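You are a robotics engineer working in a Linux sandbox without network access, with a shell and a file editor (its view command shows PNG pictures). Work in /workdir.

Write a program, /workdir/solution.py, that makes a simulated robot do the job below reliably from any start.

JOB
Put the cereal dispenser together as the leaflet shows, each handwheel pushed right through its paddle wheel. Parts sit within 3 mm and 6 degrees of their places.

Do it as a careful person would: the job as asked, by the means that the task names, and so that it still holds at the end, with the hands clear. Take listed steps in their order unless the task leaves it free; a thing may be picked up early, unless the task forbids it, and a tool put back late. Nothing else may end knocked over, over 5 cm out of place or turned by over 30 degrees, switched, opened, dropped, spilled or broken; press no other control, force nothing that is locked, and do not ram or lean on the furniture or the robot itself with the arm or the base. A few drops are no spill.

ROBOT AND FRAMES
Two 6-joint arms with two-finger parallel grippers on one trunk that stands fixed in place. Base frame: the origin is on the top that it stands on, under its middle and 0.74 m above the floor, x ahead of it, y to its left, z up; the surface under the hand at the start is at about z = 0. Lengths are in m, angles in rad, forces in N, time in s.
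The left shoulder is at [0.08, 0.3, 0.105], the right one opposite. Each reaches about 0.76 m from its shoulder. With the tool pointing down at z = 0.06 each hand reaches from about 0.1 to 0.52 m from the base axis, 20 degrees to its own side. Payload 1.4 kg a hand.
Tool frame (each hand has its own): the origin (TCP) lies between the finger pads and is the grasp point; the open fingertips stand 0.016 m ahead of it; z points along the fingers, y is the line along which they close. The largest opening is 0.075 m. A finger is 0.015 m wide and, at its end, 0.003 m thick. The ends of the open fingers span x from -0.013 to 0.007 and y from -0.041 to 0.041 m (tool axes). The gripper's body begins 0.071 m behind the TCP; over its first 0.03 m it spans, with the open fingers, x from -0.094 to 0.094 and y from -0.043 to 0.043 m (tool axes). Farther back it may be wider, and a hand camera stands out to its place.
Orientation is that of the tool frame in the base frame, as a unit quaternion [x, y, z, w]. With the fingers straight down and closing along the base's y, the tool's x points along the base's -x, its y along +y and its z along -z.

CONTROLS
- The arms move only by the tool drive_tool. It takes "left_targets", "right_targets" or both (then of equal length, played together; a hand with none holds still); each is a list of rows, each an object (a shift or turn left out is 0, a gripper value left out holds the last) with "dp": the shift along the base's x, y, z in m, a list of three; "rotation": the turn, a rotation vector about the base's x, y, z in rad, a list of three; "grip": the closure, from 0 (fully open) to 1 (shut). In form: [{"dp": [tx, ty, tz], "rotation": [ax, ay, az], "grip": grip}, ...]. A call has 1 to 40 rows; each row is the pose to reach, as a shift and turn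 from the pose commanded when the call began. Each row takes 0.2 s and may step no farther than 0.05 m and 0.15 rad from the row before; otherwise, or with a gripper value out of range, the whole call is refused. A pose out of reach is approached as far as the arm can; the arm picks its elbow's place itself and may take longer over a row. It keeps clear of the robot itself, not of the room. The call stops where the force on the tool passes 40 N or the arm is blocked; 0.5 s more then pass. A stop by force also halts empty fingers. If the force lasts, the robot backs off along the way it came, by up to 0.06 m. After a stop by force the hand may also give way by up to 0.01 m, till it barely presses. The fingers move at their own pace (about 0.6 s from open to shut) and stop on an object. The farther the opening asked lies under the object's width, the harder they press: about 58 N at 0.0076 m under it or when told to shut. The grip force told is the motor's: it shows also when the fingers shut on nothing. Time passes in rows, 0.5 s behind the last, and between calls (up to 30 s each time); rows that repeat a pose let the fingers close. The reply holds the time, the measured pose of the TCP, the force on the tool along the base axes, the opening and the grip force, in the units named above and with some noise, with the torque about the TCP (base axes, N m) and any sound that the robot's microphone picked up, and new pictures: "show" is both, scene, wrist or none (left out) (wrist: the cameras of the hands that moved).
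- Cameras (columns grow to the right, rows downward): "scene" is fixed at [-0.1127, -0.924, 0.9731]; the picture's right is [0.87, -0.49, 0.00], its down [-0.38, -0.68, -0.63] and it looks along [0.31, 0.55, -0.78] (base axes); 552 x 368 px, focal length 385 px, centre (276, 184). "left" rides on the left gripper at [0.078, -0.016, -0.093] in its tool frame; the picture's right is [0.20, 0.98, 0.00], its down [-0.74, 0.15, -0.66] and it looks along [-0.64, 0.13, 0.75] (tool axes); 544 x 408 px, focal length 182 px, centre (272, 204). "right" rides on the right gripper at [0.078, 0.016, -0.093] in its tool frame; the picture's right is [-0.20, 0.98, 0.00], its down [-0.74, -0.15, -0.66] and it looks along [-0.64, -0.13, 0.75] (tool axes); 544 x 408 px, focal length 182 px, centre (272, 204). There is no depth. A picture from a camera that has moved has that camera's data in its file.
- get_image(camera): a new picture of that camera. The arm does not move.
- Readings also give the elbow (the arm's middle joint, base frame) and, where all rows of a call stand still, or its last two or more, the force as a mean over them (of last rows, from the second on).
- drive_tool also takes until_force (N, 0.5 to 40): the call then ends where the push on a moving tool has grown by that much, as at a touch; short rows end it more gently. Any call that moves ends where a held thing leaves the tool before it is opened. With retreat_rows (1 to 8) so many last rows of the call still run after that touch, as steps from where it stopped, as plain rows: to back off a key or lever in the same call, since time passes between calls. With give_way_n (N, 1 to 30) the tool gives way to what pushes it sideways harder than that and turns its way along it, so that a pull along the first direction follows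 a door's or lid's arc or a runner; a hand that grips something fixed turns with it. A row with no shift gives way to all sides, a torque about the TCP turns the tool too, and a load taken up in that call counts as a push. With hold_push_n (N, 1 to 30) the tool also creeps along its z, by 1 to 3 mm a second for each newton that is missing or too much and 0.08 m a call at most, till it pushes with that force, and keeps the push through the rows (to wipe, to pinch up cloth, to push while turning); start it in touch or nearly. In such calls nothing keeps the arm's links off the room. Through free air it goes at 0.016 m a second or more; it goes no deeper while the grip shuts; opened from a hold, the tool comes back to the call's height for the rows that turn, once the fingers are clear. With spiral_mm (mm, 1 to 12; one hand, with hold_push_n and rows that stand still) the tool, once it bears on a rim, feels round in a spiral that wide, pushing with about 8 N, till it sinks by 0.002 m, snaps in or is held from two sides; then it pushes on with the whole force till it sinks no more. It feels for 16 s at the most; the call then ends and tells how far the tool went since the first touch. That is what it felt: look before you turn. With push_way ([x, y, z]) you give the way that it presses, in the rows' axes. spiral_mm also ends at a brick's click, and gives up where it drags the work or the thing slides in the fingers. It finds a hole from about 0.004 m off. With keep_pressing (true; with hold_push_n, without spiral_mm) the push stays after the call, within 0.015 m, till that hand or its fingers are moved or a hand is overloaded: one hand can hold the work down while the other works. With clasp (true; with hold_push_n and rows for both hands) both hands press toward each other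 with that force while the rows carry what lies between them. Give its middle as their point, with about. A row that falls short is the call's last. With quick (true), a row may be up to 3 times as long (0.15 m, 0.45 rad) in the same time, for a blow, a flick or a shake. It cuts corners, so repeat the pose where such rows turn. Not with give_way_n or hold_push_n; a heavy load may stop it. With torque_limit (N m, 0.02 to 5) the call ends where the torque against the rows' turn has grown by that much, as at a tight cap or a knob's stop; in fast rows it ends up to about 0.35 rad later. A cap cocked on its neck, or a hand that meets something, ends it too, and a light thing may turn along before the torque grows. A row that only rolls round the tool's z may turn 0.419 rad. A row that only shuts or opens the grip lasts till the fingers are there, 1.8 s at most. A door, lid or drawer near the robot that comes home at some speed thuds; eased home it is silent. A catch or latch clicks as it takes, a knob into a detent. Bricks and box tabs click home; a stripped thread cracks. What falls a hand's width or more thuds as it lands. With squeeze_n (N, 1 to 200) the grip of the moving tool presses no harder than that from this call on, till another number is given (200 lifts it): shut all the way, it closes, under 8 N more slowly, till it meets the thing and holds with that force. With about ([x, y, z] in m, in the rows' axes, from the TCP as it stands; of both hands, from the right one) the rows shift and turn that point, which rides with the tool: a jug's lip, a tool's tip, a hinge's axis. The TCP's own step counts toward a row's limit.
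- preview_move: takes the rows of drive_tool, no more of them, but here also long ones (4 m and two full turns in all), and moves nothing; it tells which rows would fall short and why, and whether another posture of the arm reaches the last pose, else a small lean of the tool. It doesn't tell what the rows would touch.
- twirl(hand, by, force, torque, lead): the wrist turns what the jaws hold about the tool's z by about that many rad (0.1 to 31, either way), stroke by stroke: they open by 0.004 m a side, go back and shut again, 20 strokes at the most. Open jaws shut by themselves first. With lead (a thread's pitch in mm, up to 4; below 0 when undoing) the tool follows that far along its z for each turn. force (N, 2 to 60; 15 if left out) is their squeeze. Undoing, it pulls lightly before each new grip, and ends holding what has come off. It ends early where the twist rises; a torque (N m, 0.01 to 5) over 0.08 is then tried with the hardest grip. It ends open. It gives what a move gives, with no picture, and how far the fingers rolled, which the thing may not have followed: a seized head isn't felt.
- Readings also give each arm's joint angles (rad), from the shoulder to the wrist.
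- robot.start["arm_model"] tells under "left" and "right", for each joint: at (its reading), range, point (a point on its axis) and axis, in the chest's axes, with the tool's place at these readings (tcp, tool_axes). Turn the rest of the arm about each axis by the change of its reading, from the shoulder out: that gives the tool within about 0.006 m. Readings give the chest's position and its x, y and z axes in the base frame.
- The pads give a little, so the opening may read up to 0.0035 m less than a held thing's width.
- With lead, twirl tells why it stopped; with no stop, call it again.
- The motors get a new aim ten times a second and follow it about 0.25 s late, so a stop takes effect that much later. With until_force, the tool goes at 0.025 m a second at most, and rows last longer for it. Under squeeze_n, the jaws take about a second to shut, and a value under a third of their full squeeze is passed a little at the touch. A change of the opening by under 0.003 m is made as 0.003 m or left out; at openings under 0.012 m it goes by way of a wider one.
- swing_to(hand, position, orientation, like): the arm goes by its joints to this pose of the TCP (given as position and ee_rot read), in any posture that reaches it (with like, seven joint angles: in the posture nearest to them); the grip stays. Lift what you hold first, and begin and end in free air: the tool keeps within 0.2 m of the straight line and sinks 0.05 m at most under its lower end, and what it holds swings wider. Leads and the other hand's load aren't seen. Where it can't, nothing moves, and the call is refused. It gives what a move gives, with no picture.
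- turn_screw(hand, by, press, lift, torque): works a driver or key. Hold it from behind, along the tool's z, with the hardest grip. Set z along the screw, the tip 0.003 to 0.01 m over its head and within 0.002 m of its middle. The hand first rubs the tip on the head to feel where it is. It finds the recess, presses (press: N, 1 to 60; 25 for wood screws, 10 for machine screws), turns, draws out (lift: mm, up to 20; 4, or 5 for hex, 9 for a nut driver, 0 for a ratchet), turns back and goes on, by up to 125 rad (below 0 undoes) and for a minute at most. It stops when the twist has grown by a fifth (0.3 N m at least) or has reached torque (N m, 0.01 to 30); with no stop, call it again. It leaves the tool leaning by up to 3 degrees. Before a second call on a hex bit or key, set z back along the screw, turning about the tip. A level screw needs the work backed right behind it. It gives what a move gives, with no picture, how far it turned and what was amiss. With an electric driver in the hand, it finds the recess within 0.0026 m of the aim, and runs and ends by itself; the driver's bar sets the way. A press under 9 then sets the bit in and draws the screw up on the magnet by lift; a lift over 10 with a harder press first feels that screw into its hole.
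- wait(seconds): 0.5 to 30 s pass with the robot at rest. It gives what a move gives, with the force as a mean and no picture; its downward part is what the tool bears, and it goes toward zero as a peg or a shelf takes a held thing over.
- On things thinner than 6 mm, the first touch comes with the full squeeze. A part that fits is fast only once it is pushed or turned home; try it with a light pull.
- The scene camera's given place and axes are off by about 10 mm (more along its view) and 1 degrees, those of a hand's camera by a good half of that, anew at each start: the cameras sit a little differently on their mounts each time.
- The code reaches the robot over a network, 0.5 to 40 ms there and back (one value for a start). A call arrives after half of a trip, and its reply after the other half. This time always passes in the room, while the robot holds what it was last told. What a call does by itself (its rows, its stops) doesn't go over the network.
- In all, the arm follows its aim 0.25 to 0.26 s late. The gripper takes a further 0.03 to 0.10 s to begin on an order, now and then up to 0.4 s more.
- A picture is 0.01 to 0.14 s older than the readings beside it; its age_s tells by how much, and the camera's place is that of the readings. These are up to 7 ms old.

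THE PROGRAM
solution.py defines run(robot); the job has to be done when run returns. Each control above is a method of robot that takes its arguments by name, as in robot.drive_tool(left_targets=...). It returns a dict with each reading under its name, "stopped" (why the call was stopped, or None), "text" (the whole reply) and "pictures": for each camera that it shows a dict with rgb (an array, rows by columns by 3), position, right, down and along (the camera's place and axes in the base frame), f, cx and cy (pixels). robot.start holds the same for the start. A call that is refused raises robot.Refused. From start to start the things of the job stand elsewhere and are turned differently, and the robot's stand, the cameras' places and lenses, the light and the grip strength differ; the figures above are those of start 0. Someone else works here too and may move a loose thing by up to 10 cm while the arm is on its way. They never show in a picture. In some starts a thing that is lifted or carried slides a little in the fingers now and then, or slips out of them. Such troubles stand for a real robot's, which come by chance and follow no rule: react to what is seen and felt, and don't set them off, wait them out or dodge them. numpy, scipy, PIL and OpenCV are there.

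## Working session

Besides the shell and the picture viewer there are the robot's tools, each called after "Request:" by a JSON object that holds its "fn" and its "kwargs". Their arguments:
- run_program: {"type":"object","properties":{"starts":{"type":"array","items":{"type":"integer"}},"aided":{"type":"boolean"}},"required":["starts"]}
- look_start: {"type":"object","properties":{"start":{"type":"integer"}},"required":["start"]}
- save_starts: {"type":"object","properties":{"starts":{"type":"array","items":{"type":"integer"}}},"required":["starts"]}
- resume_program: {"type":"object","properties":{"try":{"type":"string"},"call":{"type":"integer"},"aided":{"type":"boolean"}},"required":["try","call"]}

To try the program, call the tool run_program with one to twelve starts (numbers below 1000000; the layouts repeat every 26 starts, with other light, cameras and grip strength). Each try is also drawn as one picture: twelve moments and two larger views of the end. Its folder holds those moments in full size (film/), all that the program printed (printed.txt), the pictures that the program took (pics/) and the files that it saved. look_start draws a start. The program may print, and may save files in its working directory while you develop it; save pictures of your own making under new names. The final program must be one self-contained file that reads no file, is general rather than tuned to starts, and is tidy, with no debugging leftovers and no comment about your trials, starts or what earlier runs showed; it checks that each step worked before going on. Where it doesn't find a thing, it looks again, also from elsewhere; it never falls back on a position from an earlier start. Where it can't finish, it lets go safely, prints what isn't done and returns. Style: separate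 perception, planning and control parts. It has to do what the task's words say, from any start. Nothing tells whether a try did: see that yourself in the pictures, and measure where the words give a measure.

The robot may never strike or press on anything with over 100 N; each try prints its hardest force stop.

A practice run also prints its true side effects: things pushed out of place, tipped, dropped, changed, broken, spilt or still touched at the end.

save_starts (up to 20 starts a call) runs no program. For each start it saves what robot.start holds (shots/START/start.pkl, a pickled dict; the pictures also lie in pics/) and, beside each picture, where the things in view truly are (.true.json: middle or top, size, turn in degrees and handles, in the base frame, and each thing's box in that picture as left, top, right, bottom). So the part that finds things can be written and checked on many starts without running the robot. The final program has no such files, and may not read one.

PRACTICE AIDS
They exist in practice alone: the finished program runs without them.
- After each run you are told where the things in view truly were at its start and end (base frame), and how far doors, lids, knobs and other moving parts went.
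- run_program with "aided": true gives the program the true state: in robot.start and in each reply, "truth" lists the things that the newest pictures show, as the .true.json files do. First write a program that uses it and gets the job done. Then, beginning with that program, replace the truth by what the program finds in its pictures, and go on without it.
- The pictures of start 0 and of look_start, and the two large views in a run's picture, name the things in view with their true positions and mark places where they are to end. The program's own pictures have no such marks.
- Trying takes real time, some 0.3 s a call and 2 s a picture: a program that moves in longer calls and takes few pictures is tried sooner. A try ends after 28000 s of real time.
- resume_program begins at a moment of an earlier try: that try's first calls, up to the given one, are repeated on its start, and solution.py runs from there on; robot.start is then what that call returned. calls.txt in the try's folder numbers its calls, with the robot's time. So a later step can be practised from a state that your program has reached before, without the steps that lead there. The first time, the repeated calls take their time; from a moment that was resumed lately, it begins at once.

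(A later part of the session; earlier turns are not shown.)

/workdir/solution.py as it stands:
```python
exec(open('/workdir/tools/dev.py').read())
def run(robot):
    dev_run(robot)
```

Request:
{"fn": "run_program", "kwargs": {"starts": [0,2,5,7,10,11,14,20], "aided": true}}

```text
start 0: the program ran to its end; ended at 1547 s after 770 calls; force stops 0; side effects: none; picture: runs/027_start0/film.png
truly, at the start (base frame, m): dispenser stand middle [0.274, -0.309, 0.065], turned -90.0 degrees; crumb tray middle [0.34, -0.752, 0.01], turned 3.0 degrees; dispenser bridge middle [0.278, 0.175, 0.006], turned -12.0 degrees; dispenser chute middle [0.095, -0.132, 0.033], turned -93.0 degrees; paddle wheel middle [0.121, -0.037, 0.019], turned -99.0 degrees; orange handwheel middle [0.217, 0.062, 0.017], turned -90.0 degrees; cereal hopper middle [0.371, -0.089, 0.065], turned -103.0 degrees; orange hopper lid middle [0.34, 0.041, 0.016], turned -88.0 degrees; dispenser chute middle [0.136, -0.48, 0.033], turned -67.0 degrees; paddle wheel middle [0.18, -0.593, 0.019], turned -53.0 degrees; green handwheel middle [0.217, -0.662, 0.017], turned -90.0 degrees; cereal hopper middle [0.436, -0.412, 0.065], turned -97.0 degrees; green hopper lid middle [0.396, -0.609, 0.016], turned -84.0 degrees; dispenser leaflet middle [0.581, 0.105, 0.133], turned -86.0 degrees; card deck middle [0.585, 0.62, 0.01], turned -83.0 degrees
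truly, at the end (base frame, m): dispenser stand middle [0.292, -0.336, 0.065], turned -92.0 degrees; crumb tray middle [0.292, -0.336, 0.026], turned 88.0 degrees; dispenser bridge middle [0.292, -0.336, 0.116], turned -92.0 degrees; dispenser chute middle [0.295, -0.276, 0.139], turned -93.0 degrees; paddle wheel middle [0.295, -0.275, 0.157], turned 87.0 degrees; orange handwheel middle [0.283, -0.275, 0.157], turned -99.0 degrees; cereal hopper middle [0.295, -0.276, 0.231], turned -94.0 degrees; orange hopper lid middle [0.282, -0.278, 0.311], turned -88.0 degrees; dispenser chute middle [0.29, -0.396, 0.139], turned 87.0 degrees; paddle wheel middle [0.291, -0.396, 0.157], turned 87.0 degrees; green handwheel middle [0.279, -0.395, 0.157], turned -94.0 degrees; cereal hopper middle [0.29, -0.396, 0.231], turned -94.0 degrees; green hopper lid middle [0.29, -0.395, 0.305], turned -94.0 degrees
Trying again, as the tray does not sit right.
Trying again, as the bridge does not go in.
Trying again, as the chute has moved.
Trying again, as the green lid does not sit right.
Trying again, as the green lid does not come in line with its place.
Trying again, as the orange lid does not sit right.
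Trying again, as the orange lid does not go in.
Trying again, as the green lid does not sit right.
Trying again, as the green lid does not come in line with its place.
Trying again, as the orange lid does not sit right.
Trying again, as the orange lid does not sit right.
Not done, or not in its place: tray, hopper, orange lid.

start 2: the program ran to its end; ended at 883 s after 494 calls; force stops 2, the hardest at 40 N; side effects: none; picture: runs/027_start2/film.png
truly, at the start (base frame, m): dispenser stand middle [0.222, -0.207, 0.065], turned -90.0 degrees; crumb tray middle [0.249, -0.678, 0.01], turned 18.0 degrees; dispenser bridge middle [0.322, 0.276, 0.006], turned 7.0 degrees; dispenser chute middle [0.099, -0.047, 0.033], turned -71.0 degrees; paddle wheel middle [0.268, 0.072, 0.019], turned -74.0 degrees; orange handwheel middle [0.217, 0.162, 0.017], turned -90.0 degrees; cereal hopper middle [0.362, -0.082, 0.065], turned -74.0 degrees; orange hopper lid middle [0.37, 0.087, 0.016], turned -91.0 degrees; dispenser chute middle [0.179, -0.405, 0.033], turned -105.0 degrees; paddle wheel middle [0.139, -0.49, 0.019], turned -68.0 degrees; green handwheel middle [0.217, -0.562, 0.017], turned -90.0 degrees; cereal hopper middle [0.382, -0.385, 0.065], turned -123.0 degrees; green hopper lid middle [0.33, -0.542, 0.016], turned -90.0 degrees; dispenser leaflet middle [0.596, 0.16, 0.133], turned -92.0 degrees
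truly, at the end (base frame, m): dispenser stand middle [0.266, -0.162, 0.065], turned -84.0 degrees; dispenser bridge middle [0.266, -0.163, 0.116], turned -84.0 degrees; dispenser chute middle [0.099, -0.047, 0.033], turned -71.0 degrees; paddle wheel middle [0.268, 0.072, 0.019], turned -74.0 degrees; orange handwheel middle [0.217, 0.162, 0.017], turned -90.0 degrees; cereal hopper middle [0.114, 0.097, 0.065], turned 22.0 degrees; orange hopper lid middle [0.37, 0.087, 0.016], turned -91.0 degrees; green handwheel middle [0.217, -0.562, 0.017], turned -90.0 degrees; cereal hopper middle [0.382, -0.385, 0.065], turned -123.0 degrees; green hopper lid middle [0.33, -0.542, 0.016], turned -90.0 degrees

Trying again, as the chute is not where it was.
Trying again, as the chute is not where it was.
Trying again, as the chute is not where it was.
Trying again, as the chute is not where it was.
Trying again, as the chute is not where it was.
Trying again, as the chute is not where it was.
Trying again, as the chute is not where it was.
Trying again, as the chute is not where it was.
Trying again, as the chute is not where it was.
Trying again, as the chute is not where it was.
Trying again, as the chute is not where it was.
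Trying again, as the chute is not where it was.
Trying again, as the chute is not where it was.
Trying again, as the chute is not where it was.
Trying again, as the chute is not where it was.
Trying again, as the chute is not where it was.
Trying again, as the chute is not where it was.
Trying again, as the chute is not where it was.
Trying again, as the chute is not where it was.
Trying again, as the chute is not where it was.
Trying again, as the chute is not where it was.
Trying again, as the chute is not where it was.
Trying again, as the chute is not where it was.
Trying again, as the chute is not where it was.
Trying again, as the chute is not where it was.
Trying again, as the chute is not where it was.
Trying again, as the chute is not where it was.
Trying again, as the chute is not where it was.
Trying again, as the chute is not where it was.
Trying again, as the chute is not where it was.
Trying again, as the chute is not where it was.
Trying again, as the chute is not where it was.
Trying again, as the chute is not where it was.
Trying again, as the chute is not where it was.
Trying again, as the chute is not where it was.
Trying again, as the chute is not where it was.
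Trying again, as the chute is not where it was.
Trying again, as the chute is not where it was.
Trying again, as the chute is not where it was.
Trying again, as the chute is not where it was.
Trying again, as the chute is not where it was.
Trying again, as the chute is not where it was.
Trying again, as the chute is not where it was.
Trying again, as the chute is not where it was.
Trying again, as the chute is not where it was.
Trying again, as the chute is not where it was.
Trying again, as the chute is not where it was.
Trying again, as the chute is not where it was.
Trying again, as the chute is not where it was.
Not done, or not in its place: chute, chute, paddle wheel, paddle wheel, orange handwheel, green handwheel, hopper, hopper, orange lid, green lid.

start 5: the program ran to its end; ended at 1252 s after 624 calls; force stops 0; side effects: none; picture: runs/027_start5/film.png
truly, at the start (base frame, m): dispenser stand middle [0.236, -0.309, 0.065], turned -87.0 degrees; crumb tray middle [0.203, -0.764, 0.01], turned 6.0 degrees; dispenser bridge middle [0.209, 0.175, 0.006], turned 1.0 degrees; dispenser chute middle [0.119, -0.108, 0.033], turned -125.0 degrees; paddle wheel middle [0.244, -0.086, 0.019], turned -96.0 degrees; orange handwheel middle [0.217, 0.062, 0.017], turned -90.0 degrees; cereal hopper middle [0.371, -0.084, 0.065], turned -76.0 degrees; orange hopper lid middle [0.377, 0.045, 0.016], turned -96.0 degrees; dispenser chute middle [0.101, -0.439, 0.033], turned -98.0 degrees; paddle wheel middle [0.183, -0.498, 0.019], turned -114.0 degrees; green handwheel middle [0.217, -0.662, 0.017], turned -90.0 degrees; cereal hopper middle [0.458, -0.467, 0.065], turned -66.0 degrees; green hopper lid middle [0.344, -0.624, 0.016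], turned -104.0 degrees; dispenser leaflet middle [0.591, 0.028, 0.133], turned -85.0 degrees; card deck middle [0.585, 0.62, 0.01], turned -83.0 degrees
truly, at the end (base frame, m): dispenser stand middle [0.304, -0.326, 0.065], turned -81.0 degrees; crumb tray middle [0.305, -0.326, 0.026], turned -81.0 degrees; dispenser bridge middle [0.305, -0.326, 0.116], turned -81.0 degrees; dispenser chute middle [0.296, -0.267, 0.139], turned 99.0 degrees; paddle wheel middle [0.295, -0.267, 0.157], turned -81.0 degrees; orange handwheel middle [0.283, -0.268, 0.157], turned -87.0 degrees; cereal hopper middle [0.296, -0.266, 0.231], turned -81.0 degrees; orange hopper lid middle [0.308, -0.062, 0.016], turned -135.0 degrees; dispenser chute middle [0.314, -0.384, 0.139], turned -81.0 degrees; paddle wheel middle [0.315, -0.384, 0.157], turned -81.0 degrees; green handwheel middle [0.304, -0.386, 0.157], turned -81.0 degrees; cereal hopper middle [0.315, -0.385, 0.231], turned -80.0 degrees; green hopper lid middle [0.344, -0.624, 0.016], turned -104.0 degrees
Trying again, as the tray has moved.
Trying again, as the tray is not where it was.
Trying again, as the stand has moved.
Trying again, as the orange handwheel does not come in line with its place.
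Trying again, as the orange handwheel does not come in line with its place.
Trying again, as the orange handwheel does not go in.
Trying again, as the orange lid does not come in line with its place.
Not done, or not in its place: hopper, orange lid, green lid.

start 7: the program ran to its end; ended at 1497 s after 739 calls; force stops 0; side effects: none; picture: runs/027_start7/film.png
truly, at the start (base frame, m): dispenser stand middle [0.191, -0.196, 0.065], turned -91.0 degrees; crumb tray middle [0.187, -0.698, 0.01], turned 2.0 degrees; dispenser bridge middle [0.268, 0.281, 0.006], turned 11.0 degrees; dispenser chute middle [0.189, 0.002, 0.033], turned -92.0 degrees; paddle wheel middle [0.219, 0.085, 0.019], turned -77.0 degrees; orange handwheel middle [0.217, 0.162, 0.017], turned -90.0 degrees; cereal hopper middle [0.387, -0.031, 0.065], turned -76.0 degrees; orange hopper lid middle [0.345, 0.121, 0.016], turned -116.0 degrees; dispenser chute middle [0.222, -0.387, 0.033], turned -87.0 degrees; paddle wheel middle [0.332, -0.417, 0.019], turned -79.0 degrees; green handwheel middle [0.217, -0.562, 0.017], turned -90.0 degrees; cereal hopper middle [0.325, -0.318, 0.065], turned -94.0 degrees; green hopper lid middle [0.442, -0.537, 0.016], turned -83.0 degrees; dispenser leaflet middle [0.582, 0.134, 0.133], turned -94.0 degrees
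truly, at the end (base frame, m): dispenser stand middle [0.268, -0.13, 0.065], turned -84.0 degrees; crumb tray middle [0.267, -0.13, 0.029], turned 97.0 degrees; dispenser bridge middle [0.269, -0.13, 0.116], turned -84.0 degrees; dispenser chute middle [0.262, -0.07, 0.139], turned 95.0 degrees; paddle wheel middle [0.263, -0.071, 0.157], turned -85.0 degrees; orange handwheel middle [0.251, -0.071, 0.157], turned -87.0 degrees; cereal hopper middle [0.262, -0.07, 0.231], turned -87.0 degrees; orange hopper lid middle [0.261, -0.07, 0.305], turned -177.0 degrees; dispenser chute middle [0.276, -0.189, 0.139], turned -84.0 degrees; paddle wheel middle [0.277, -0.189, 0.157], turned -84.0 degrees; green handwheel middle [0.265, -0.19, 0.157], turned -84.0 degrees; cereal hopper middle [0.276, -0.189, 0.231], turned -83.0 degrees; green hopper lid middle [0.267, -0.161, 0.314], turned 6.0 degrees
Trying again, as the left arm stopped: out of reach.
Trying again, as the green handwheel does not sit right.
Trying again, as the orange lid does not come in line with its place.
Trying again, as the green lid does not come in line with its place.
Trying again, as the green lid does not sit right.
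Trying again, as the green lid does not sit right.
Trying again, as the green lid does not sit right.
Not done, or not in its place: tray, hopper, green lid.

start 10: the program ran to its end; ended at 609 s after 316 calls; force stops 0; side effects: none; picture: runs/027_start10/film.png
truly, at the start (base frame, m): dispenser stand middle [0.281, -0.296, 0.065], turned -99.0 degrees; crumb tray middle [0.199, -0.778, 0.01], turned 1.0 degrees; dispenser bridge middle [0.236, 0.173, 0.006], turned -8.0 degrees; dispenser chute middle [0.205, -0.094, 0.033], turned -95.0 degrees; paddle wheel middle [0.174, -0.014, 0.019], turned -92.0 degrees; orange handwheel middle [0.217, 0.062, 0.017], turned -90.0 degrees; cereal hopper middle [0.332, -0.08, 0.065], turned -87.0 degrees; orange hopper lid middle [0.347, 0.04, 0.016], turned -86.0 degrees; green handwheel middle [0.217, -0.662, 0.017], turned -90.0 degrees; cereal hopper middle [0.347, -0.515, 0.065], turned -90.0 degrees; green hopper lid middle [0.361, -0.64, 0.016], turned -96.0 degrees; dispenser leaflet middle [0.586, 0.094, 0.133], turned -93.0 degrees; card deck middle [0.585, 0.62, 0.01], turned -83.0 degrees
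truly, at the end (base frame, m): dispenser stand middle [0.281, -0.296, 0.065], turned -99.0 degrees; crumb tray middle [0.28, -0.296, 0.029], turned 81.0 degrees; dispenser bridge middle [0.281, -0.297, 0.116], turned 81.0 degrees; dispenser chute middle [0.29, -0.237, 0.139], turned -101.0 degrees; paddle wheel middle [0.291, -0.237, 0.157], turned -102.0 degrees; orange handwheel middle [0.279, -0.235, 0.157], turned -107.0 degrees; cereal hopper middle [0.332, -0.08, 0.065], turned -87.0 degrees; orange hopper lid middle [0.347, 0.04, 0.016], turned -86.0 degrees; dispenser chute middle [0.27, -0.356, 0.139], turned -99.0 degrees; paddle wheel middle [0.271, -0.356, 0.157], turned -99.0 degrees; green handwheel middle [0.196, -0.535, 0.017], turned -134.0 degrees; cereal hopper middle [0.347, -0.515, 0.065], turned -90.0 degrees; green hopper lid middle [0.361, -0.64, 0.016], turned -96.0 degrees
Not done, or not in its place: green handwheel, hopper, hopper, orange lid, green lid.

start 11: the program ran to its end; ended at 1780 s after 870 calls; force stops 6, the hardest at 42 N; side effects: none; picture: runs/027_start11/film.png
truly, at the start (base frame, m): dispenser stand middle [0.212, -0.204, 0.065], turned -95.0 degrees; crumb tray middle [0.162, -0.656, 0.01], turned -2.0 degrees; dispenser bridge middle [0.286, 0.292, 0.006], turned -21.0 degrees; dispenser chute middle [0.166, -0.004, 0.033], turned -111.0 degrees; orange handwheel middle [0.217, 0.162, 0.017], turned -90.0 degrees; cereal hopper middle [0.414, -0.05, 0.065], turned -89.0 degrees; orange hopper lid middle [0.381, 0.12, 0.016], turned -116.0 degrees; dispenser chute middle [0.123, -0.422, 0.033], turned -109.0 degrees; paddle wheel middle [0.219, -0.49, 0.019], turned -93.0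 degrees; green handwheel middle [0.217, -0.562, 0.017], turned -90.0 degrees; cereal hopper middle [0.437, -0.297, 0.065], turned -84.0 degrees; green hopper lid middle [0.342, -0.445, 0.016], turned -57.0 degrees; dispenser leaflet middle [0.588, 0.128, 0.133], turned -89.0 degrees
truly, at the end (base frame, m): dispenser stand middle [0.298, -0.185, 0.065], turned -91.0 degrees; crumb tray middle [0.297, -0.184, 0.026], turned 89.0 degrees; dispenser bridge middle [0.298, -0.185, 0.116], turned -91.0 degrees; dispenser chute middle [0.408, -0.098, 0.037], turned -118.0 degrees; orange handwheel middle [0.308, -0.183, 0.063], turned 165.0 degrees; cereal hopper middle [0.582, -0.355, 0.048], turned -153.0 degrees; orange hopper lid middle [0.381, 0.12, 0.016], turned -116.0 degrees; dispenser chute middle [0.297, -0.246, 0.139], turned 89.0 degrees; paddle wheel middle [0.297, -0.246, 0.157], turned -91.0 degrees; cereal hopper middle [0.13, -0.799, 0.065], turned 179.0 degrees; green hopper lid middle [0.342, -0.445, 0.016], turned -57.0 degrees
passed its limit at 42 N (the readings are from after the stop); the commanded pose is now the measured one.
Trying again, as the right arm stopped: stopped in row 6 (right hand): the force on the tool passed its limit at 41 N (the readings are from after the stop); the commanded pose is now the measured one.
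Trying again, as the tray has moved.
Trying again, as the right arm stopped: out of reach.
Trying again, as the right arm stopped: out of reach.
Trying again, as the right arm stopped: out of reach.
Trying again, as the right arm stopped: out of reach.
Trying again, as the right arm stopped: out of reach.
Trying again, as the right arm stopped: out of reach.
Trying again, as the right arm stopped: out of reach.
Trying again, as the right arm stopped: out of reach.
Trying again, as the right arm stopped: out of reach.
Trying again, as the right arm stopped: out of reach.
Trying again, as the right arm stopped: out of reach.
Trying again, as the right arm stopped: out of reach.
Trying again, as the right arm stopped: out of reach.
Trying again, as the right arm stopped: out of reach.
Trying again, as the right arm stopped: out of reach.
Trying again, as the right arm stopped: out of reach.
Trying again, as the right arm stopped: out of reach.
Trying again, as the right arm stopped: out of reach.
Trying again, as the right arm stopped: out of reach.
Trying again, as the right arm stopped: out of reach.
Trying again, as the right arm stopped: out of reach.
Trying again, as the right arm stopped: out of reach.
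Trying again, as the right arm stopped: out of reach.
Trying again, as the right arm stopped: out of reach.
Trying again, as the right arm stopped: out of reach.
Trying again, as the right arm stopped: out of reach.
Trying again, as the right arm stopped: out of reach.
Trying again, as the right arm stopped: out of reach.
Trying again, as the right arm stopped: out of reach.
Trying again, as the right arm stopped: out of reach.
Trying again, as the right arm stopped: out of reach.
Trying again, as the right arm stopped: out of reach.
Trying again, as the left arm stopped: out of reach.
Trying again, as the orange handwheel does not go in.
Trying again, as the orange handwheel does not go in.
Trying again, as the hopper is not in its place.
Trying again, as the hopper is not where it was.
Trying again, as the hopper is not where it was.
Trying again, as the hopper has moved.
Not done, or not in its place: chute, hopper, hopper, orange lid, green lid.

start 14: the program ran to its end; ended at 999 s after 507 calls; force stops 0; side effects: none; picture: runs/027_start14/film.png
truly, at the start (base frame, m): dispenser stand middle [0.256, -0.302, 0.065], turned -97.0 degrees; crumb tray middle [0.29, -0.78, 0.01], turned 13.0 degrees; dispenser bridge middle [0.293, 0.2, 0.006], turned 19.0 degrees; dispenser chute middle [0.153, -0.095, 0.033], turned -83.0 degrees; paddle wheel middle [0.22, 0.0, 0.019], turned -86.0 degrees; orange handwheel middle [0.217, 0.062, 0.017], turned -90.0 degrees; cereal hopper middle [0.401, -0.102, 0.065], turned -86.0 degrees; orange hopper lid middle [0.333, 0.043, 0.016], turned -77.0 degrees; dispenser chute middle [0.115, -0.431, 0.033], turned -91.0 degrees; paddle wheel middle [0.258, -0.496, 0.019], turned -82.0 degrees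; green handwheel middle [0.217, -0.662, 0.017], turned -90.0 degrees; cereal hopper middle [0.435, -0.452, 0.065], turned -126.0 degrees; green hopper lid middle [0.366, -0.614, 0.016], turned -70.0 degrees; dispenser leaflet middle [0.591, 0.09, 0.133], turned -85.0 degrees; card deck middle [0.585, 0.62, 0.01], turned -83.0 degrees
truly, at the end (base frame, m): dispenser stand middle [0.303, -0.303, 0.065], turned -98.0 degrees; crumb tray middle [0.302, -0.302, 0.026], turned 83.0 degrees; dispenser bridge middle [0.304, -0.303, 0.116], turned 82.0 degrees; dispenser chute middle [0.312, -0.243, 0.139], turned -98.0 degrees; paddle wheel middle [0.313, -0.243, 0.157], turned -97.0 degrees; orange handwheel middle [0.301, -0.241, 0.157], turned -103.0 degrees; cereal hopper middle [0.313, -0.243, 0.231], turned -98.0 degrees; orange hopper lid middle [0.313, -0.244, 0.305], turned -98.0 degrees; dispenser chute middle [0.296, -0.362, 0.139], turned -97.0 degrees; paddle wheel middle [0.295, -0.362, 0.157], turned -97.0 degrees; green handwheel middle [0.285, -0.361, 0.157], turned -97.0 degrees; cereal hopper middle [0.296, -0.362, 0.231], turned -98.0 degrees; green hopper lid middle [0.297, -0.362, 0.305], turned -98.0 degrees
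Trying again, as the chute has moved.
Not done, or not in its place: paddle wheel, hopper.

start 20: the program ran to its end; ended at 1060 s after 564 calls; force stops 0; side effects: none; picture: runs/027_start20/film.png
truly, at the start (base frame, m): dispenser stand middle [0.271, -0.292, 0.065], turned -88.0 degrees; crumb tray middle [0.269, -0.801, 0.01], turned 37.0 degrees; dispenser bridge middle [0.308, 0.178, 0.006], turned 6.0 degrees; dispenser chute middle [0.143, -0.145, 0.033], turned -90.0 degrees; paddle wheel middle [0.11, -0.012, 0.019], turned -58.0 degrees; orange handwheel middle [0.217, 0.062, 0.017], turned -90.0 degrees; cereal hopper middle [0.316, -0.077, 0.065], turned -86.0 degrees; orange hopper lid middle [0.385, 0.044, 0.016], turned -92.0 degrees; paddle wheel middle [0.175, -0.554, 0.019], turned -89.0 degrees; green handwheel middle [0.217, -0.662, 0.017], turned -90.0 degrees; cereal hopper middle [0.412, -0.465, 0.065], turned -90.0 degrees; green hopper lid middle [0.418, -0.618, 0.016], turned -116.0 degrees; dispenser leaflet middle [0.592, 0.012, 0.133], turned -87.0 degrees; card deck middle [0.585, 0.62, 0.01], turned -83.0 degrees
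truly, at the end (base frame, m): dispenser stand middle [0.28, -0.342, 0.065], turned -90.0 degrees; crumb tray middle [0.279, -0.342, 0.029], turned 90.0 degrees; dispenser bridge middle [0.281, -0.343, 0.116], turned -90.0 degrees; dispenser chute middle [0.282, -0.282, 0.139], turned -90.0 degrees; paddle wheel middle [0.281, -0.283, 0.157], turned -90.0 degrees; orange handwheel middle [0.271, -0.282, 0.157], turned 91.0 degrees; cereal hopper middle [0.282, -0.282, 0.231], turned -90.0 degrees; orange hopper lid middle [0.298, -0.073, 0.016], turned -136.0 degrees; dispenser chute middle [0.281, -0.403, 0.139], turned 90.0 degrees; paddle wheel middle [0.28, -0.402, 0.157], turned -90.0 degrees; green handwheel middle [0.27, -0.402, 0.157], turned -90.0 degrees; cereal hopper middle [0.281, -0.403, 0.231], turned 0.0 degrees; green hopper lid middle [0.418, -0.618, 0.016], turned -116.0 degrees
Trying again, as the right arm stopped: out of reach.
Trying again, as the right arm stopped: out of reach.
Trying again, as the right arm stopped: out of reach.
Trying again, as the right arm stopped: out of reach.
Trying again, as the right arm stopped: out of reach.
Trying again, as the right arm stopped: out of reach.
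Trying again, as the right arm stopped: out of reach.
Trying again, as the right arm stopped: out of reach.
Trying again, as the right arm stopped: out of reach.
Trying again, as the right arm stopped: out of reach.
Trying again, as the right arm stopped: out of reach.
Trying again, as the right arm stopped: out of reach.
Trying again, as the left arm stopped: out of reach.
Trying again, as the left arm stopped: out of reach.
Trying again, as the left arm stopped: out of reach.
Trying again, as the green handwheel does not sit right.
Trying again, as the orange lid does not come in line with its place.
Not done, or not in its place: tray, hopper, orange lid, green lid.
```

```bash
cd /workdir; tools/sm 027
```

```text
== 027_start0 770  1547 
  st>R trR 
  !73 the tray does not sit right
  trR brR 
  !159 the bridge does not go in
  brR chR chR 
  !214 the chute has moved
  chR pwR pwR ohL ghR hoR ho>R hoR olR glR 
  !528 the green lid does not sit right
  glR 
  !556 the green lid does not come in line with its place
  glR 
  !607 the orange lid does not sit right
  olR 
  !645 the orange lid does not go in
  olR 
  !677 the green lid does not sit right
  glR 
  !700 the green lid does not come in line with its place
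  glR 
  !731 the orange lid does not sit right
  olR 
  !767 the orange lid does not sit right
  
  !768 the hands find no way to put the orange lid in
 
  END tr0.0/3.11 br0.0/0.81 ch0.9/0.86 ch0.1 pawh1.4 pawh1.1 orha1.1/0.85 grha0.9 ho0.9/11.96 ho0.1/0.74 orli13.6/9.00 grli1.0
Not done, or not in its place: tray, hopper, orange lid.
== 027_start10 316   609 
  trR brR chR chR pw>R pwR pwR ohL gh>R gh>R gh>R gh>R 
  !314 the hands find no way to put the green handwheel in
 
  END tr3.2 br1.0 ch0.4/0.83 ch1.8 pawh0.6 pawh0.9 orha1.3 grha238.3/9.00 ho232.1/9.00 ho242.4/9.00 orli404.1/9.00 grli415.5/9.00
Not done, or not in its place: green handwheel, hopper, hopper, orange lid, green lid.
== 027_start11 870  1780 
  ho>R ho>R st>R st>R trR 
  !143 the right arm stopped: stopped in row 7 (right hand): the force on the tool passed its limit at 40 N
  trR 
  !156 the right arm stopped: stopped in row 7 (right hand): the force on the tool passed its limit at 42 N
  trR 
  !171 the right arm stopped: stopped in row 6 (right hand): the force on the tool passed its limit at 41 N
  trR 
  !190 the right arm stopped: stopped in row 6 (right hand): the force on the tool passed its limit at 42 N
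  trR 
  !212 the right arm stopped: stopped in row 4 (right hand): the force on the tool passed its limit at 42 N
  trR 
  !232 the right arm stopped: stopped in row 6 (right hand): the force on the tool passed its limit at 41 N
  tr>R trR 
  !250 the tray has moved
  trR br>L brR chR ch>R 
  !369 the right arm stopped: out of reach
  ch>R 
  !373 the right arm stopped: out of reach
  ch>R 
  !377 the right arm stopped: out of reach
  ch>R 
  !379 the right arm stopped: out of reach
  ch>R 
  !383 the right arm stopped: out of reach
  ch>R 
  !385 the right arm stopped: out of reach
  ch>R 
  !391 the right arm stopped: out of reach
  ch>R 
  !395 the right arm stopped: out of reach
  ch>R 
  !397 the right arm stopped: out of reach
  ch>R 
  !403 the right arm stopped: out of reach
  ch>R 
  !408 the right arm stopped: out of reach
  ch>R 
  !412 the right arm stopped: out of reach
  ch>R 
  !418 the right arm stopped: out of reach
  ch>R 
  !422 the right arm stopped: out of reach
  ch>R 
  !424 the right arm stopped: out of reach
  ch>R 
  !426 the right arm stopped: out of reach
  ch>R 
  !428 the right arm stopped: out of reach
  ch>R 
  !434 the right arm stopped: out of reach
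  ch>R 
  !438 the right arm stopped: out of reach
  ch>R 
  !440 the right arm stopped: out of reach
  ch>R 
  !444 the right arm stopped: out of reach
  ch>R 
  !449 the right arm stopped: out of reach
  ch>R 
  !453 the right arm stopped: out of reach
  ch>R 
  !459 the right arm stopped: out of reach
  ch>R 
  !465 the right arm stopped: out of reach
  ch>R 
  !469 the right arm stopped: out of reach
  ch>R 
  !471 the right arm stopped: out of reach
  ch>R 
  !473 the right arm stopped: out of reach
  ch>R 
  !475 the right arm stopped: out of reach
  ch>R 
  !481 the right arm stopped: out of reach
  ch>R 
  !485 the right arm stopped: out of reach
  ch>R 
  !500 the right arm stopped: out of reach
  chR pwR pwR ohL 
  !581 the left arm stopped: out of reach
  ohL 
  !639 the orange handwheel does not go in
  ohL 
  !682 the orange handwheel does not go in
  ohL ghR hoR 
  !794 the hopper is not in its place
  hoR 
  !833 the hopper is not where it was
  hoR 
  !838 the hopper is not where it was
  hoR 
  !865 the hopper has moved
  
  !868 the hands find no way to put the hopper in
 
  END tr1.4 br0.0 ch121.0/2.50 ch1.0 pawh121.0 pawh1.0 orha112.2 ho714.4/9.00 ho601.9/9.00 orli387.6/9.00 grli354.3/9.00
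Not done, or not in its place: chute, hopper, hopper, orange lid, green lid.
== 027_start14 507   998 
  ch>R 
  !21 the chute has moved
  ch>R ho>R st>R trR br>L br>L brR chR chR pwR pwR ohL gh>R ghR hoR hoR olR glR FIN
  END tr1.4 br1.0 ch0.9/0.90 ch1.4 pawh1.8 pawh0.6/1.00 orha1.2 grha0.4 ho1.8 ho1.4/1.63 orli1.7 grli2.4
Not done, or not in its place: paddle wheel, hopper.
== 027_start2 494   883 
  br>L ho>R st>R trR 
  !104 the tray has moved
  trR 
  !138 the tray does not sit right
  trR brL 
  !201 the left arm stopped: out of reach
  br>L brL 
  !267 the left arm stopped: stopped in row 23 (left hand): the force on the tool passed its limit at 40 N 
  brL 
  !276 the left arm stopped: stopped in row 7 (left hand): the force on the tool passed its limit at 40 N (
  br>L brR chL 
  !320 the chute is not where it was
  chL 
  !323 the chute is not where it was
  chL 
  !326 the chute is not where it was
  chL 
  !329 the chute is not where it was
  chL 
  !332 the chute is not where it was
  chL 
  !335 the chute is not where it was
  chL 
  !338 the chute is not where it was
  chL 
  !341 the chute is not where it was
  chL 
  !344 the chute is not where it was
  chL 
  !347 the chute is not where it was
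  chL 
  !350 the chute is not where it was
  chL 
  !353 the chute is not where it was
  chL 
  !356 the chute is not where it was
  chL 
  !359 the chute is not where it was
  chL 
  !362 the chute is not where it was
  chL 
  !365 the chute is not where it was
  chL 
  !368 the chute is not where it was
  chL 
  !371 the chute is not where it was
  chL 
  !374 the chute is not where it was
  chL 
  !377 the chute is not where it was
  chL 
  !380 the chute is not where it was
  chL 
  !383 the chute is not where it was
  chL 
  !386 the chute is not where it was
  chL 
  !389 the chute is not where it was
  chL 
  !392 the chute is not where it was
  chL 
  !395 the chute is not where it was
  chL 
  !398 the chute is not where it was
  chL 
  !401 the chute is not where it was
  chL 
  !404 the chute is not where it was
  chL 
  !407 the chute is not where it was
  chL 
  !410 the chute is not where it was
  chL 
  !413 the chute is not where it was
  chL 
  !416 the chute is not where it was
  chL 
  !419 the chute is not where it was
  chL 
  !422 the chute is not where it was
  chL 
  !425 the chute is not where it was
  chL 
  !428 the chute is not where it was
  chL 
  !431 the chute is not where it was
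  chL 
  !434 the chute is not where it was
  chL 
  !437 the chute is not where it was
  chL 
  !440 the chute is not where it was
  chL 
  !443 the chute is not where it was
  chL 
  !446 the chute is not where it was
  chL 
  !449 the chute is not where it was
  chL 
  !452 the chute is not where it was
  chL 
  !455 the chute is not where it was
  chL 
  !458 the chute is not where it was
  chL 
  !461 the chute is not where it was
  chL 
  !464 the chute is not where it was
  chL 
  !467 the chute is not where it was
  chL 
  !470 the chute is not where it was
  chL 
  !473 the chute is not where it was
  chL 
  !476 the chute is not where it was
  chL 
  !479 the chute is not where it was
  chL 
  !482 the chute is not where it was
  chL 
  !485 the chute is not where it was
  chL 
  !488 the chute is not where it was
  chL 
  !491 the chute is not where it was
  
  !492 too many attempts have failed
 
  END tr1.0 br1.0 ch200.3/9.00 ch267.9/9.00 pawh222.5/9.00 pawh324.5/9.00 orha301.8/9.00 grha369.8/9.00 ho297.6/9.00 ho257.4/9.00 orli362.7/9.00 grli435.3/9.00
Not done, or not in its place: chute, chute, paddle wheel, paddle wheel, orange handwheel, green handwheel, hopper, hopper, orange lid, green lid.
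== 027_start20 564  1060 
  st>R trR br>L brR chR chR 
  !146 the right arm stopped: out of reach
  chR 
  !148 the right arm stopped: out of reach
  chR 
  !154 the right arm stopped: out of reach
  chR 
  !158 the right arm stopped: out of reach
  chR 
  !162 the right arm stopped: out of reach
  chR 
  !166 the right arm stopped: out of reach
  chR 
  !170 the right arm stopped: out of reach
  chR 
  !172 the right arm stopped: out of reach
  chR 
  !174 the right arm stopped: out of reach
  chR 
  !178 the right arm stopped: out of reach
  ch>R chR 
  !198 the right arm stopped: out of reach
  chR 
  !202 the right arm stopped: out of reach
  chR pw>R pwR pwR ohL 
  !314 the left arm stopped: out of reach
  ohL 
  !320 the left arm stopped: out of reach
  ohL 
  !326 the left arm stopped: out of reach
  oh>L ohL ghR 
  !405 the green handwheel does not sit right
  ghR hoR hoR olR 
  !549 the orange lid does not come in line with its place
  ol>R 
  !562 the hands find no way to put the orange lid in
 
  END tr3.2/1.17 br1.4 ch2.0 ch1.4 pawh1.4 pawh0.0 orha1.2 grha0.2 ho2.0/6.53 ho1.4 orli357.1/9.00 grli386.3/9.00
Not done, or not in its place: tray, hopper, orange lid, green lid.
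== 027_start5 624  1252 
  tr>L 
  !19 the tray has moved
  tr>L 
  !24 the tray is not where it was
  br>L ch>R st>R trR brR chR chR pwR pwR ohL 
  !291 the stand has moved
  ohL 
  !352 the orange handwheel does not come in line with its place
  ohL 
  !383 the orange handwheel does not come in line with its place
  ohL 
  !437 the orange handwheel does not go in
  ohL ghR hoR hoR olR 
  !609 the orange lid does not come in line with its place
  ol>R 
  !622 the hands find no way to put the orange lid in
 
  END tr1.0 br1.0/0.71 ch1.4 ch1.4 pawh0.4 pawh2.1/0.74 orha1.6 grha1.1 ho1.6/9.36 ho1.6 orli354.4/9.00 grli376.1/9.00
Not done, or not in its place: hopper, orange lid, green lid.
== 027_start7 739  1497 
  ch>R ho>R st>R trR brL chR chR pwR pwR ohL 
  !292 the left arm stopped: out of reach
  ohL ghR 
  !372 the green handwheel does not sit right
  ghL hoL hoR olL 
  !525 the orange lid does not come in line with its place
  olL glR 
  !593 the green lid does not come in line with its place
  glR 
  !630 the green lid does not sit right
  glR 
  !664 the green lid does not sit right
  glR 
  !692 the green lid does not sit right
  glR FIN
  END tr3.2/3.01 br1.0 ch0.4 ch1.9 pawh1.4 pawh2.8 orha0.7 grha1.1 ho0.4 ho1.9/2.14 orli0.8 grli30.9/6.47
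Not done, or not in its place: tray, hopper, green lid.
```

```bash
cd /workdir; ls; wc src/*; cat tools/dev.py; cat tools/lg; cat tools/sm
```

```text
old
pics
runs
shots
solution.py
src
start0
tools
view
   128    432   3400 src/a_math.py
    99    607   5056 src/b_shape.py
   103    814   5273 src/c_arm.py
   187   1264   9488 src/d_parts.py
   284   1892  16157 src/e_fit.py
   209    964   8840 src/f_world.py
   257   1540  14763 src/g_sight.py
   172   1107   9742 src/j_room.py
   420   2929  24687 src/k_plan.py
   152    937   7770 src/m_control.py
   214   1078  10370 src/n_handle.py
   170    716   7244 src/p_job.py
  2395  14280 122790 total
"""Dev harness: exec'd by solution.py. Logs calls, pictures and checkpoints."""
import os
os.environ['OMP_NUM_THREADS']='1'; os.environ['OPENBLAS_NUM_THREADS']='1'
import sys,pickle,time,json,io,types,copy
sys.path.insert(0,'/workdir/tools')
exec(open('/workdir/tools/dbg.py').read())
import sol
class Rec:
    def __init__(s,robot,n=0): s.r=robot; s.n=n; s.start=robot.start; s.Refused=robot.Refused; s.truth={}; s.T=None; s.t=0; s.last=None
    def __getattr__(s,k):
        if k.startswith('__'): raise AttributeError(k)
        f=getattr(s.r,k)
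        def g(**kw):
            r=f(**kw); s.n+=1; s.t=r.get('t',s.t); s.last=r
            if r.get('truth') and r.get('pictures'): s.T=r['truth']
            if k=='drive_tool':
                with open('moves.pkl','ab') as o: pickle.dump((s.n,kw,{a:b for a,b in r.items() if a not in('pictures','truth')}),o)
                if r['stopped'] or 'short' in r['text'] or 'sound' in r['text'].lower(): log('  TEXT',r['stopped'],' | '.join([l for l in r['text'].split('\n') if not l.startswith(('left_','right_','chest','t:','truth','left joints','right joints'))][:3]))
            return r
        return g
REC=None
Part.sightings=Part.credit=Part.holes_seen=Part.times_moved=0; Part.fallen=False; Part.grasp=None; Grasp.margins=1.0
def log(*a):
    with open('log.txt','a') as o: print('%3d %5.0f'%(REC.n,REC.t),*a,file=o)
class P(pickle.Pickler):
    def persistent_id(s,o):
        if isinstance(o,Rec): return 'robot'
        if isinstance(o,Kind): return 'kind:'+KN[id(o)]
KN={}
KINDS={}
def kinds():
    if not KINDS:
        KINDS.update({'stand':stand_kind(),'tray':tray_kind(),'bridge':bridge_kind(),'chute':chute_kind(),'paddle wheel':paddle_kind(),'hopper':hopper_kind()})
        for c in('orange','green'): KINDS[c+' handwheel']=handwheel_kind(c); KINDS[c+' lid']=lid_kind(c)
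    return KINDS
class U(pickle.Unpickler):
    def persistent_load(s,p): return REC if p=='robot' else kinds()[p[5:]]
def dumps(o,world):
    KN.update({id(p.kind):p.name for p in world.parts}); b=io.BytesIO(); P(b).dump(o); return b.getvalue()
def loads(b):
    o=U(io.BytesIO(b)).load()
    if isinstance(o,Job):
        o.world.__dict__.setdefault('setbacks',[])
        if hasattr(o,'arms'):
            o.hands={}
            for n,a in o.__dict__.pop('arms').items():
                h=o.hands[n]=Hand.__new__(Hand); h.__dict__.update(world=o.world,eyes=o.eyes,name=n,arm=a,tool=a.tool,gripped=None); a.__dict__.setdefault('vigour',np.ones(6))
        if o.planner:
            for a,b in zip(o.planner.seats,leaflet_seats(o.world)): a.__dict__.update({k:v for k,v in b.__dict__.items() if k not in("part","support")})
    return o
def checkpoint(job,tag=''):
    for h in job.hands.values(): h.arm.reply={k:v for k,v in h.arm.reply.items() if k!='pictures'}
    v=job.eyes.views; job.eyes.views={}
    open('cp_%d.pkl'%REC.n,'wb').write(dumps(job,job.world)); log('CHECKPOINT',tag); job.eyes.views=v
def short(p): return ''.join(w[:2] for w in p.name.split())
def true_of(p,W):
    T=getattr(REC,'T',None)
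    if not T: return None
    REC.truth.update({t['name']:t for t in T if 'stand' in t['name']}); st=REC.truth.get('dispenser stand'); c=[t for t in T if TN.get(t['name'])==p.name]
    if not c or not st: return None
    S=frame((*st['centre'][:2],0),rot_z(st['yaw']*DEG)); m=carry(inverse(W.named('stand')[0].pose()),p.middle())
    t=min(c,key=lambda t:norm(carry(inverse(S),np.array(t['centre']))-m))
    return carry(inverse(S),np.array(t['centre'])),t,st,m
def truth(p,W):
    r=true_of(p,W)
    if r is None: return ''
    x,t,st,m=r
    return 'T %s yaw %d tilt %d z %s bel %s st %s'%((x/MM).round(1),t['yaw']-st['yaw'],t['tilt'],t['foot_top_z'],((m-x)/MM).round(0),st['centre'][:2])
def wrap(cls,name,after=None,before=None):
    f=getattr(cls,name)
    def g(self,*a,**k):
        if before: before(self,*a,**k)
        r=f(self,*a,**k)
        if after: after(self,r,*a,**k)
        return r
    setattr(cls,name,g)
class Enough(Exception): pass
def hook(steps):
    study=Eyes.study
    def study2(self,camera,picture,watched=()):
        T=getattr(REC,'T',None) if REC.n else REC.start.get('truth')
        with open('look_%d_%s.pkl'%(REC.n,camera),'wb') as o: o.write(dumps((self.world,camera,{**picture,'rgb':cv2.imencode('.png',picture['rgb'])[1]},list(watched),T),self.world))
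        t=time.time(); tried={}; fol=Sight.follow; known=set(self.world.known())
        def fol2(s,part,w):
            f=fol(s,part,w); tried[part]=f; return f
        Sight.follow=fol2
        try: s=study(self,camera,picture,watched)
        finally: Sight.follow=fol
        out=''
        for p in self.world.parts:
            f=s.fits.get(p) or tried.get(p)
            if f is not None and (p in watched or f is not tried.get(p) or (p not in s.fits and p.misses)):
                out+=' %s%s %.2f/%d'%('!' if p not in s.fits else '+' if f is not tried.get(p) else '',short(p),f.support,f.size)
            if self.robot is not None and self.world.rests and (p in known)!=p.known: log('FOUND' if p.known else 'LOST',p.name,camera,(p.middle()/MM).round(),truth(p,self.world))
        log(' look',camera,out)
        return s
    Eyes.study=study2
    def gl(self,r,targets,*a,**k):
        e=offset(targets[-1],self.tool.pose()); R=targets[-1][:3,:3]
        log('  glide err',(R@e[:3]/MM).round(1),(R@e[3:]/DEG).round(1),'F',self.reply[self.hand+'_contact_force'])
    wrap(Arm,'glide',gl); wrap(Arm,'haul',gl)
    wrap(Arm,'grip',lambda self,r,o:log('  grip %.0f -> %.1f'%(o/MM,self.tool.opening/MM)))
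    wrap(Seat,'misfit',lambda self,r,gap:log('   misfit@%.0f %.1f %.1f'%(gap/MM,r[0]/MM,r[1]/MM),(offset(self.pose_at(gap),self.part.pose())/spread(1,1)).round(1)))
    wrap(Arm,'circle',lambda self,r,t,a,rad:log('  circle',rad,'F',self.reply[self.hand+'_contact_force']))
    wrap(Job,'verify',None,lambda self,seat,shown:log('  verify',short(seat.part),shown,'%.2f'%seat.fault()))
    def done(self,r,m):
        p=m.part; log('  DONE',p.name,(offset(m.seat.local,p.local)/spread(1,1)).round(1) if m.seat and p.parent else '',truth(p,self.world))
    def mv(self,m):
        REC.move=m; log('MOVE',m.part.name,m.take.hand,'%.1f'%m.cost,'seat' if m.seat else m.put.place.pose[:2,3],joints_for(m.take.hand,m.take.tool)/DEG//1,joints_for(m.put.hand,m.put.tool)/DEG//1,'plan %.0fs'%(time.process_time()-REC.t0))
    wrap(Job,'carry_out',done,mv)
    def st(self):
        checkpoint(self); REC.t0=time.process_time(); REC.steps=getattr(REC,'steps',0)+1 if 'steps' in REC.__dict__ else 1
        if REC.steps>steps: raise Enough()
    wrap(Job,'step',None,st)
    def rec(self):
        m=REC.__dict__.get('move'); log('TROUBLE',sys.exc_info()[1],truth(m.part,self.world) if m else '')
    wrap(Job,'recover',None,rec)
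def dev_run(robot,resume=None,steps=99):
    global REC
    hook(steps); REC=Rec(robot,resume[1] if resume else 0)
    if resume:
        job=loads(open(glob.glob('/workdir/runs/%s*/cp_%d.pkl'%resume)[0],'rb').read()); Job.survey=lambda s:None
        job.eyes.views={h:View(pickle.load(open('/workdir/shots/0/start.pkl','rb'))['pictures'][h]) for h in SIDES}
    else: job=Job(REC)
    try:
        try: job.assemble(); log('FINISHED')
        except (DeadEnd,Trouble,robot.Refused) as r: log('STOPPING',r)
        job.finish(); job.eyes.look('scene')
        for s in job.planner.seats if job.planner else ():
            r=true_of(s.part,job.world)
            if r is not None:
                want=carry(s.pose(at()),s.part.kind.middle); log('END',short(s.part),((r[0]-want)/MM).round(1),'yaw',(r[1]['yaw']-r[2]['yaw']+45)%90-45,'tilt',r[1]['tilt'],'bel %.2f'%(s.fault() if s.taken() else 9))
    except Enough: pass
#!/bin/bash
# lg [run] [from] : compact log
d=$(ls -d /workdir/runs/${1:-}* | tail -1); [ -z "$1" ] && d=$(ls -d /workdir/runs/* | tail -1)
echo $d; awk -v a=${2:-0} -v b=${3:-99999} '$1>=a && $1<=b' $d/log.txt | grep -v -E "${X:-glide err|CHECKPOINT|plan 0}" | sed 's/np.float64//g;s/  */ /g' | cut -c1-${W:-150} | head -${N:-70}; tail -5 $d/printed.txt
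#!/bin/bash
# sm run : one summary per start
for d in /workdir/runs/$1*; do echo "== $(basename $d) $(tail -1 $d/log.txt | cut -c1-10)"; python3 - $d <<'P'
import sys,re
out=[];end=[]
for l in open(sys.argv[1]+'/log.txt'):
    w=l.split()
    if len(w)<3: continue
    if w[2]=='MOVE':
        m=re.match(r'.*MOVE (.*) (left|right) \S+ (seat)?',l); out.append(''.join(x[0] for x in m[1].split()) if ' ' in m[1] else m[1][:2]); out[-1]+=('' if m[3] else '>')+m[2][0].upper()
    elif w[2] in('TROUBLE','STOPPING'): out.append('\n  !%s %s\n '%(w[0],l.split(w[2])[1].split(' T [')[0].strip()[:100]))
    elif w[2]=='FINISHED': out.append('FIN')
    elif w[2]=='END':
        v=[float(x) for x in l.split('[')[1].split(']')[0].split()]; e=sum(x*x for x in v)**.5; end.append('%s%.1f'%(w[3],e)+('/'+w[-1] if float(w[-1])>.7 else ''))
print(' ',' '.join(out)); print('  END',' '.join(end))
P
grep -v "^Trying" $d/printed.txt | tail -3 | cut -c1-200; done
```

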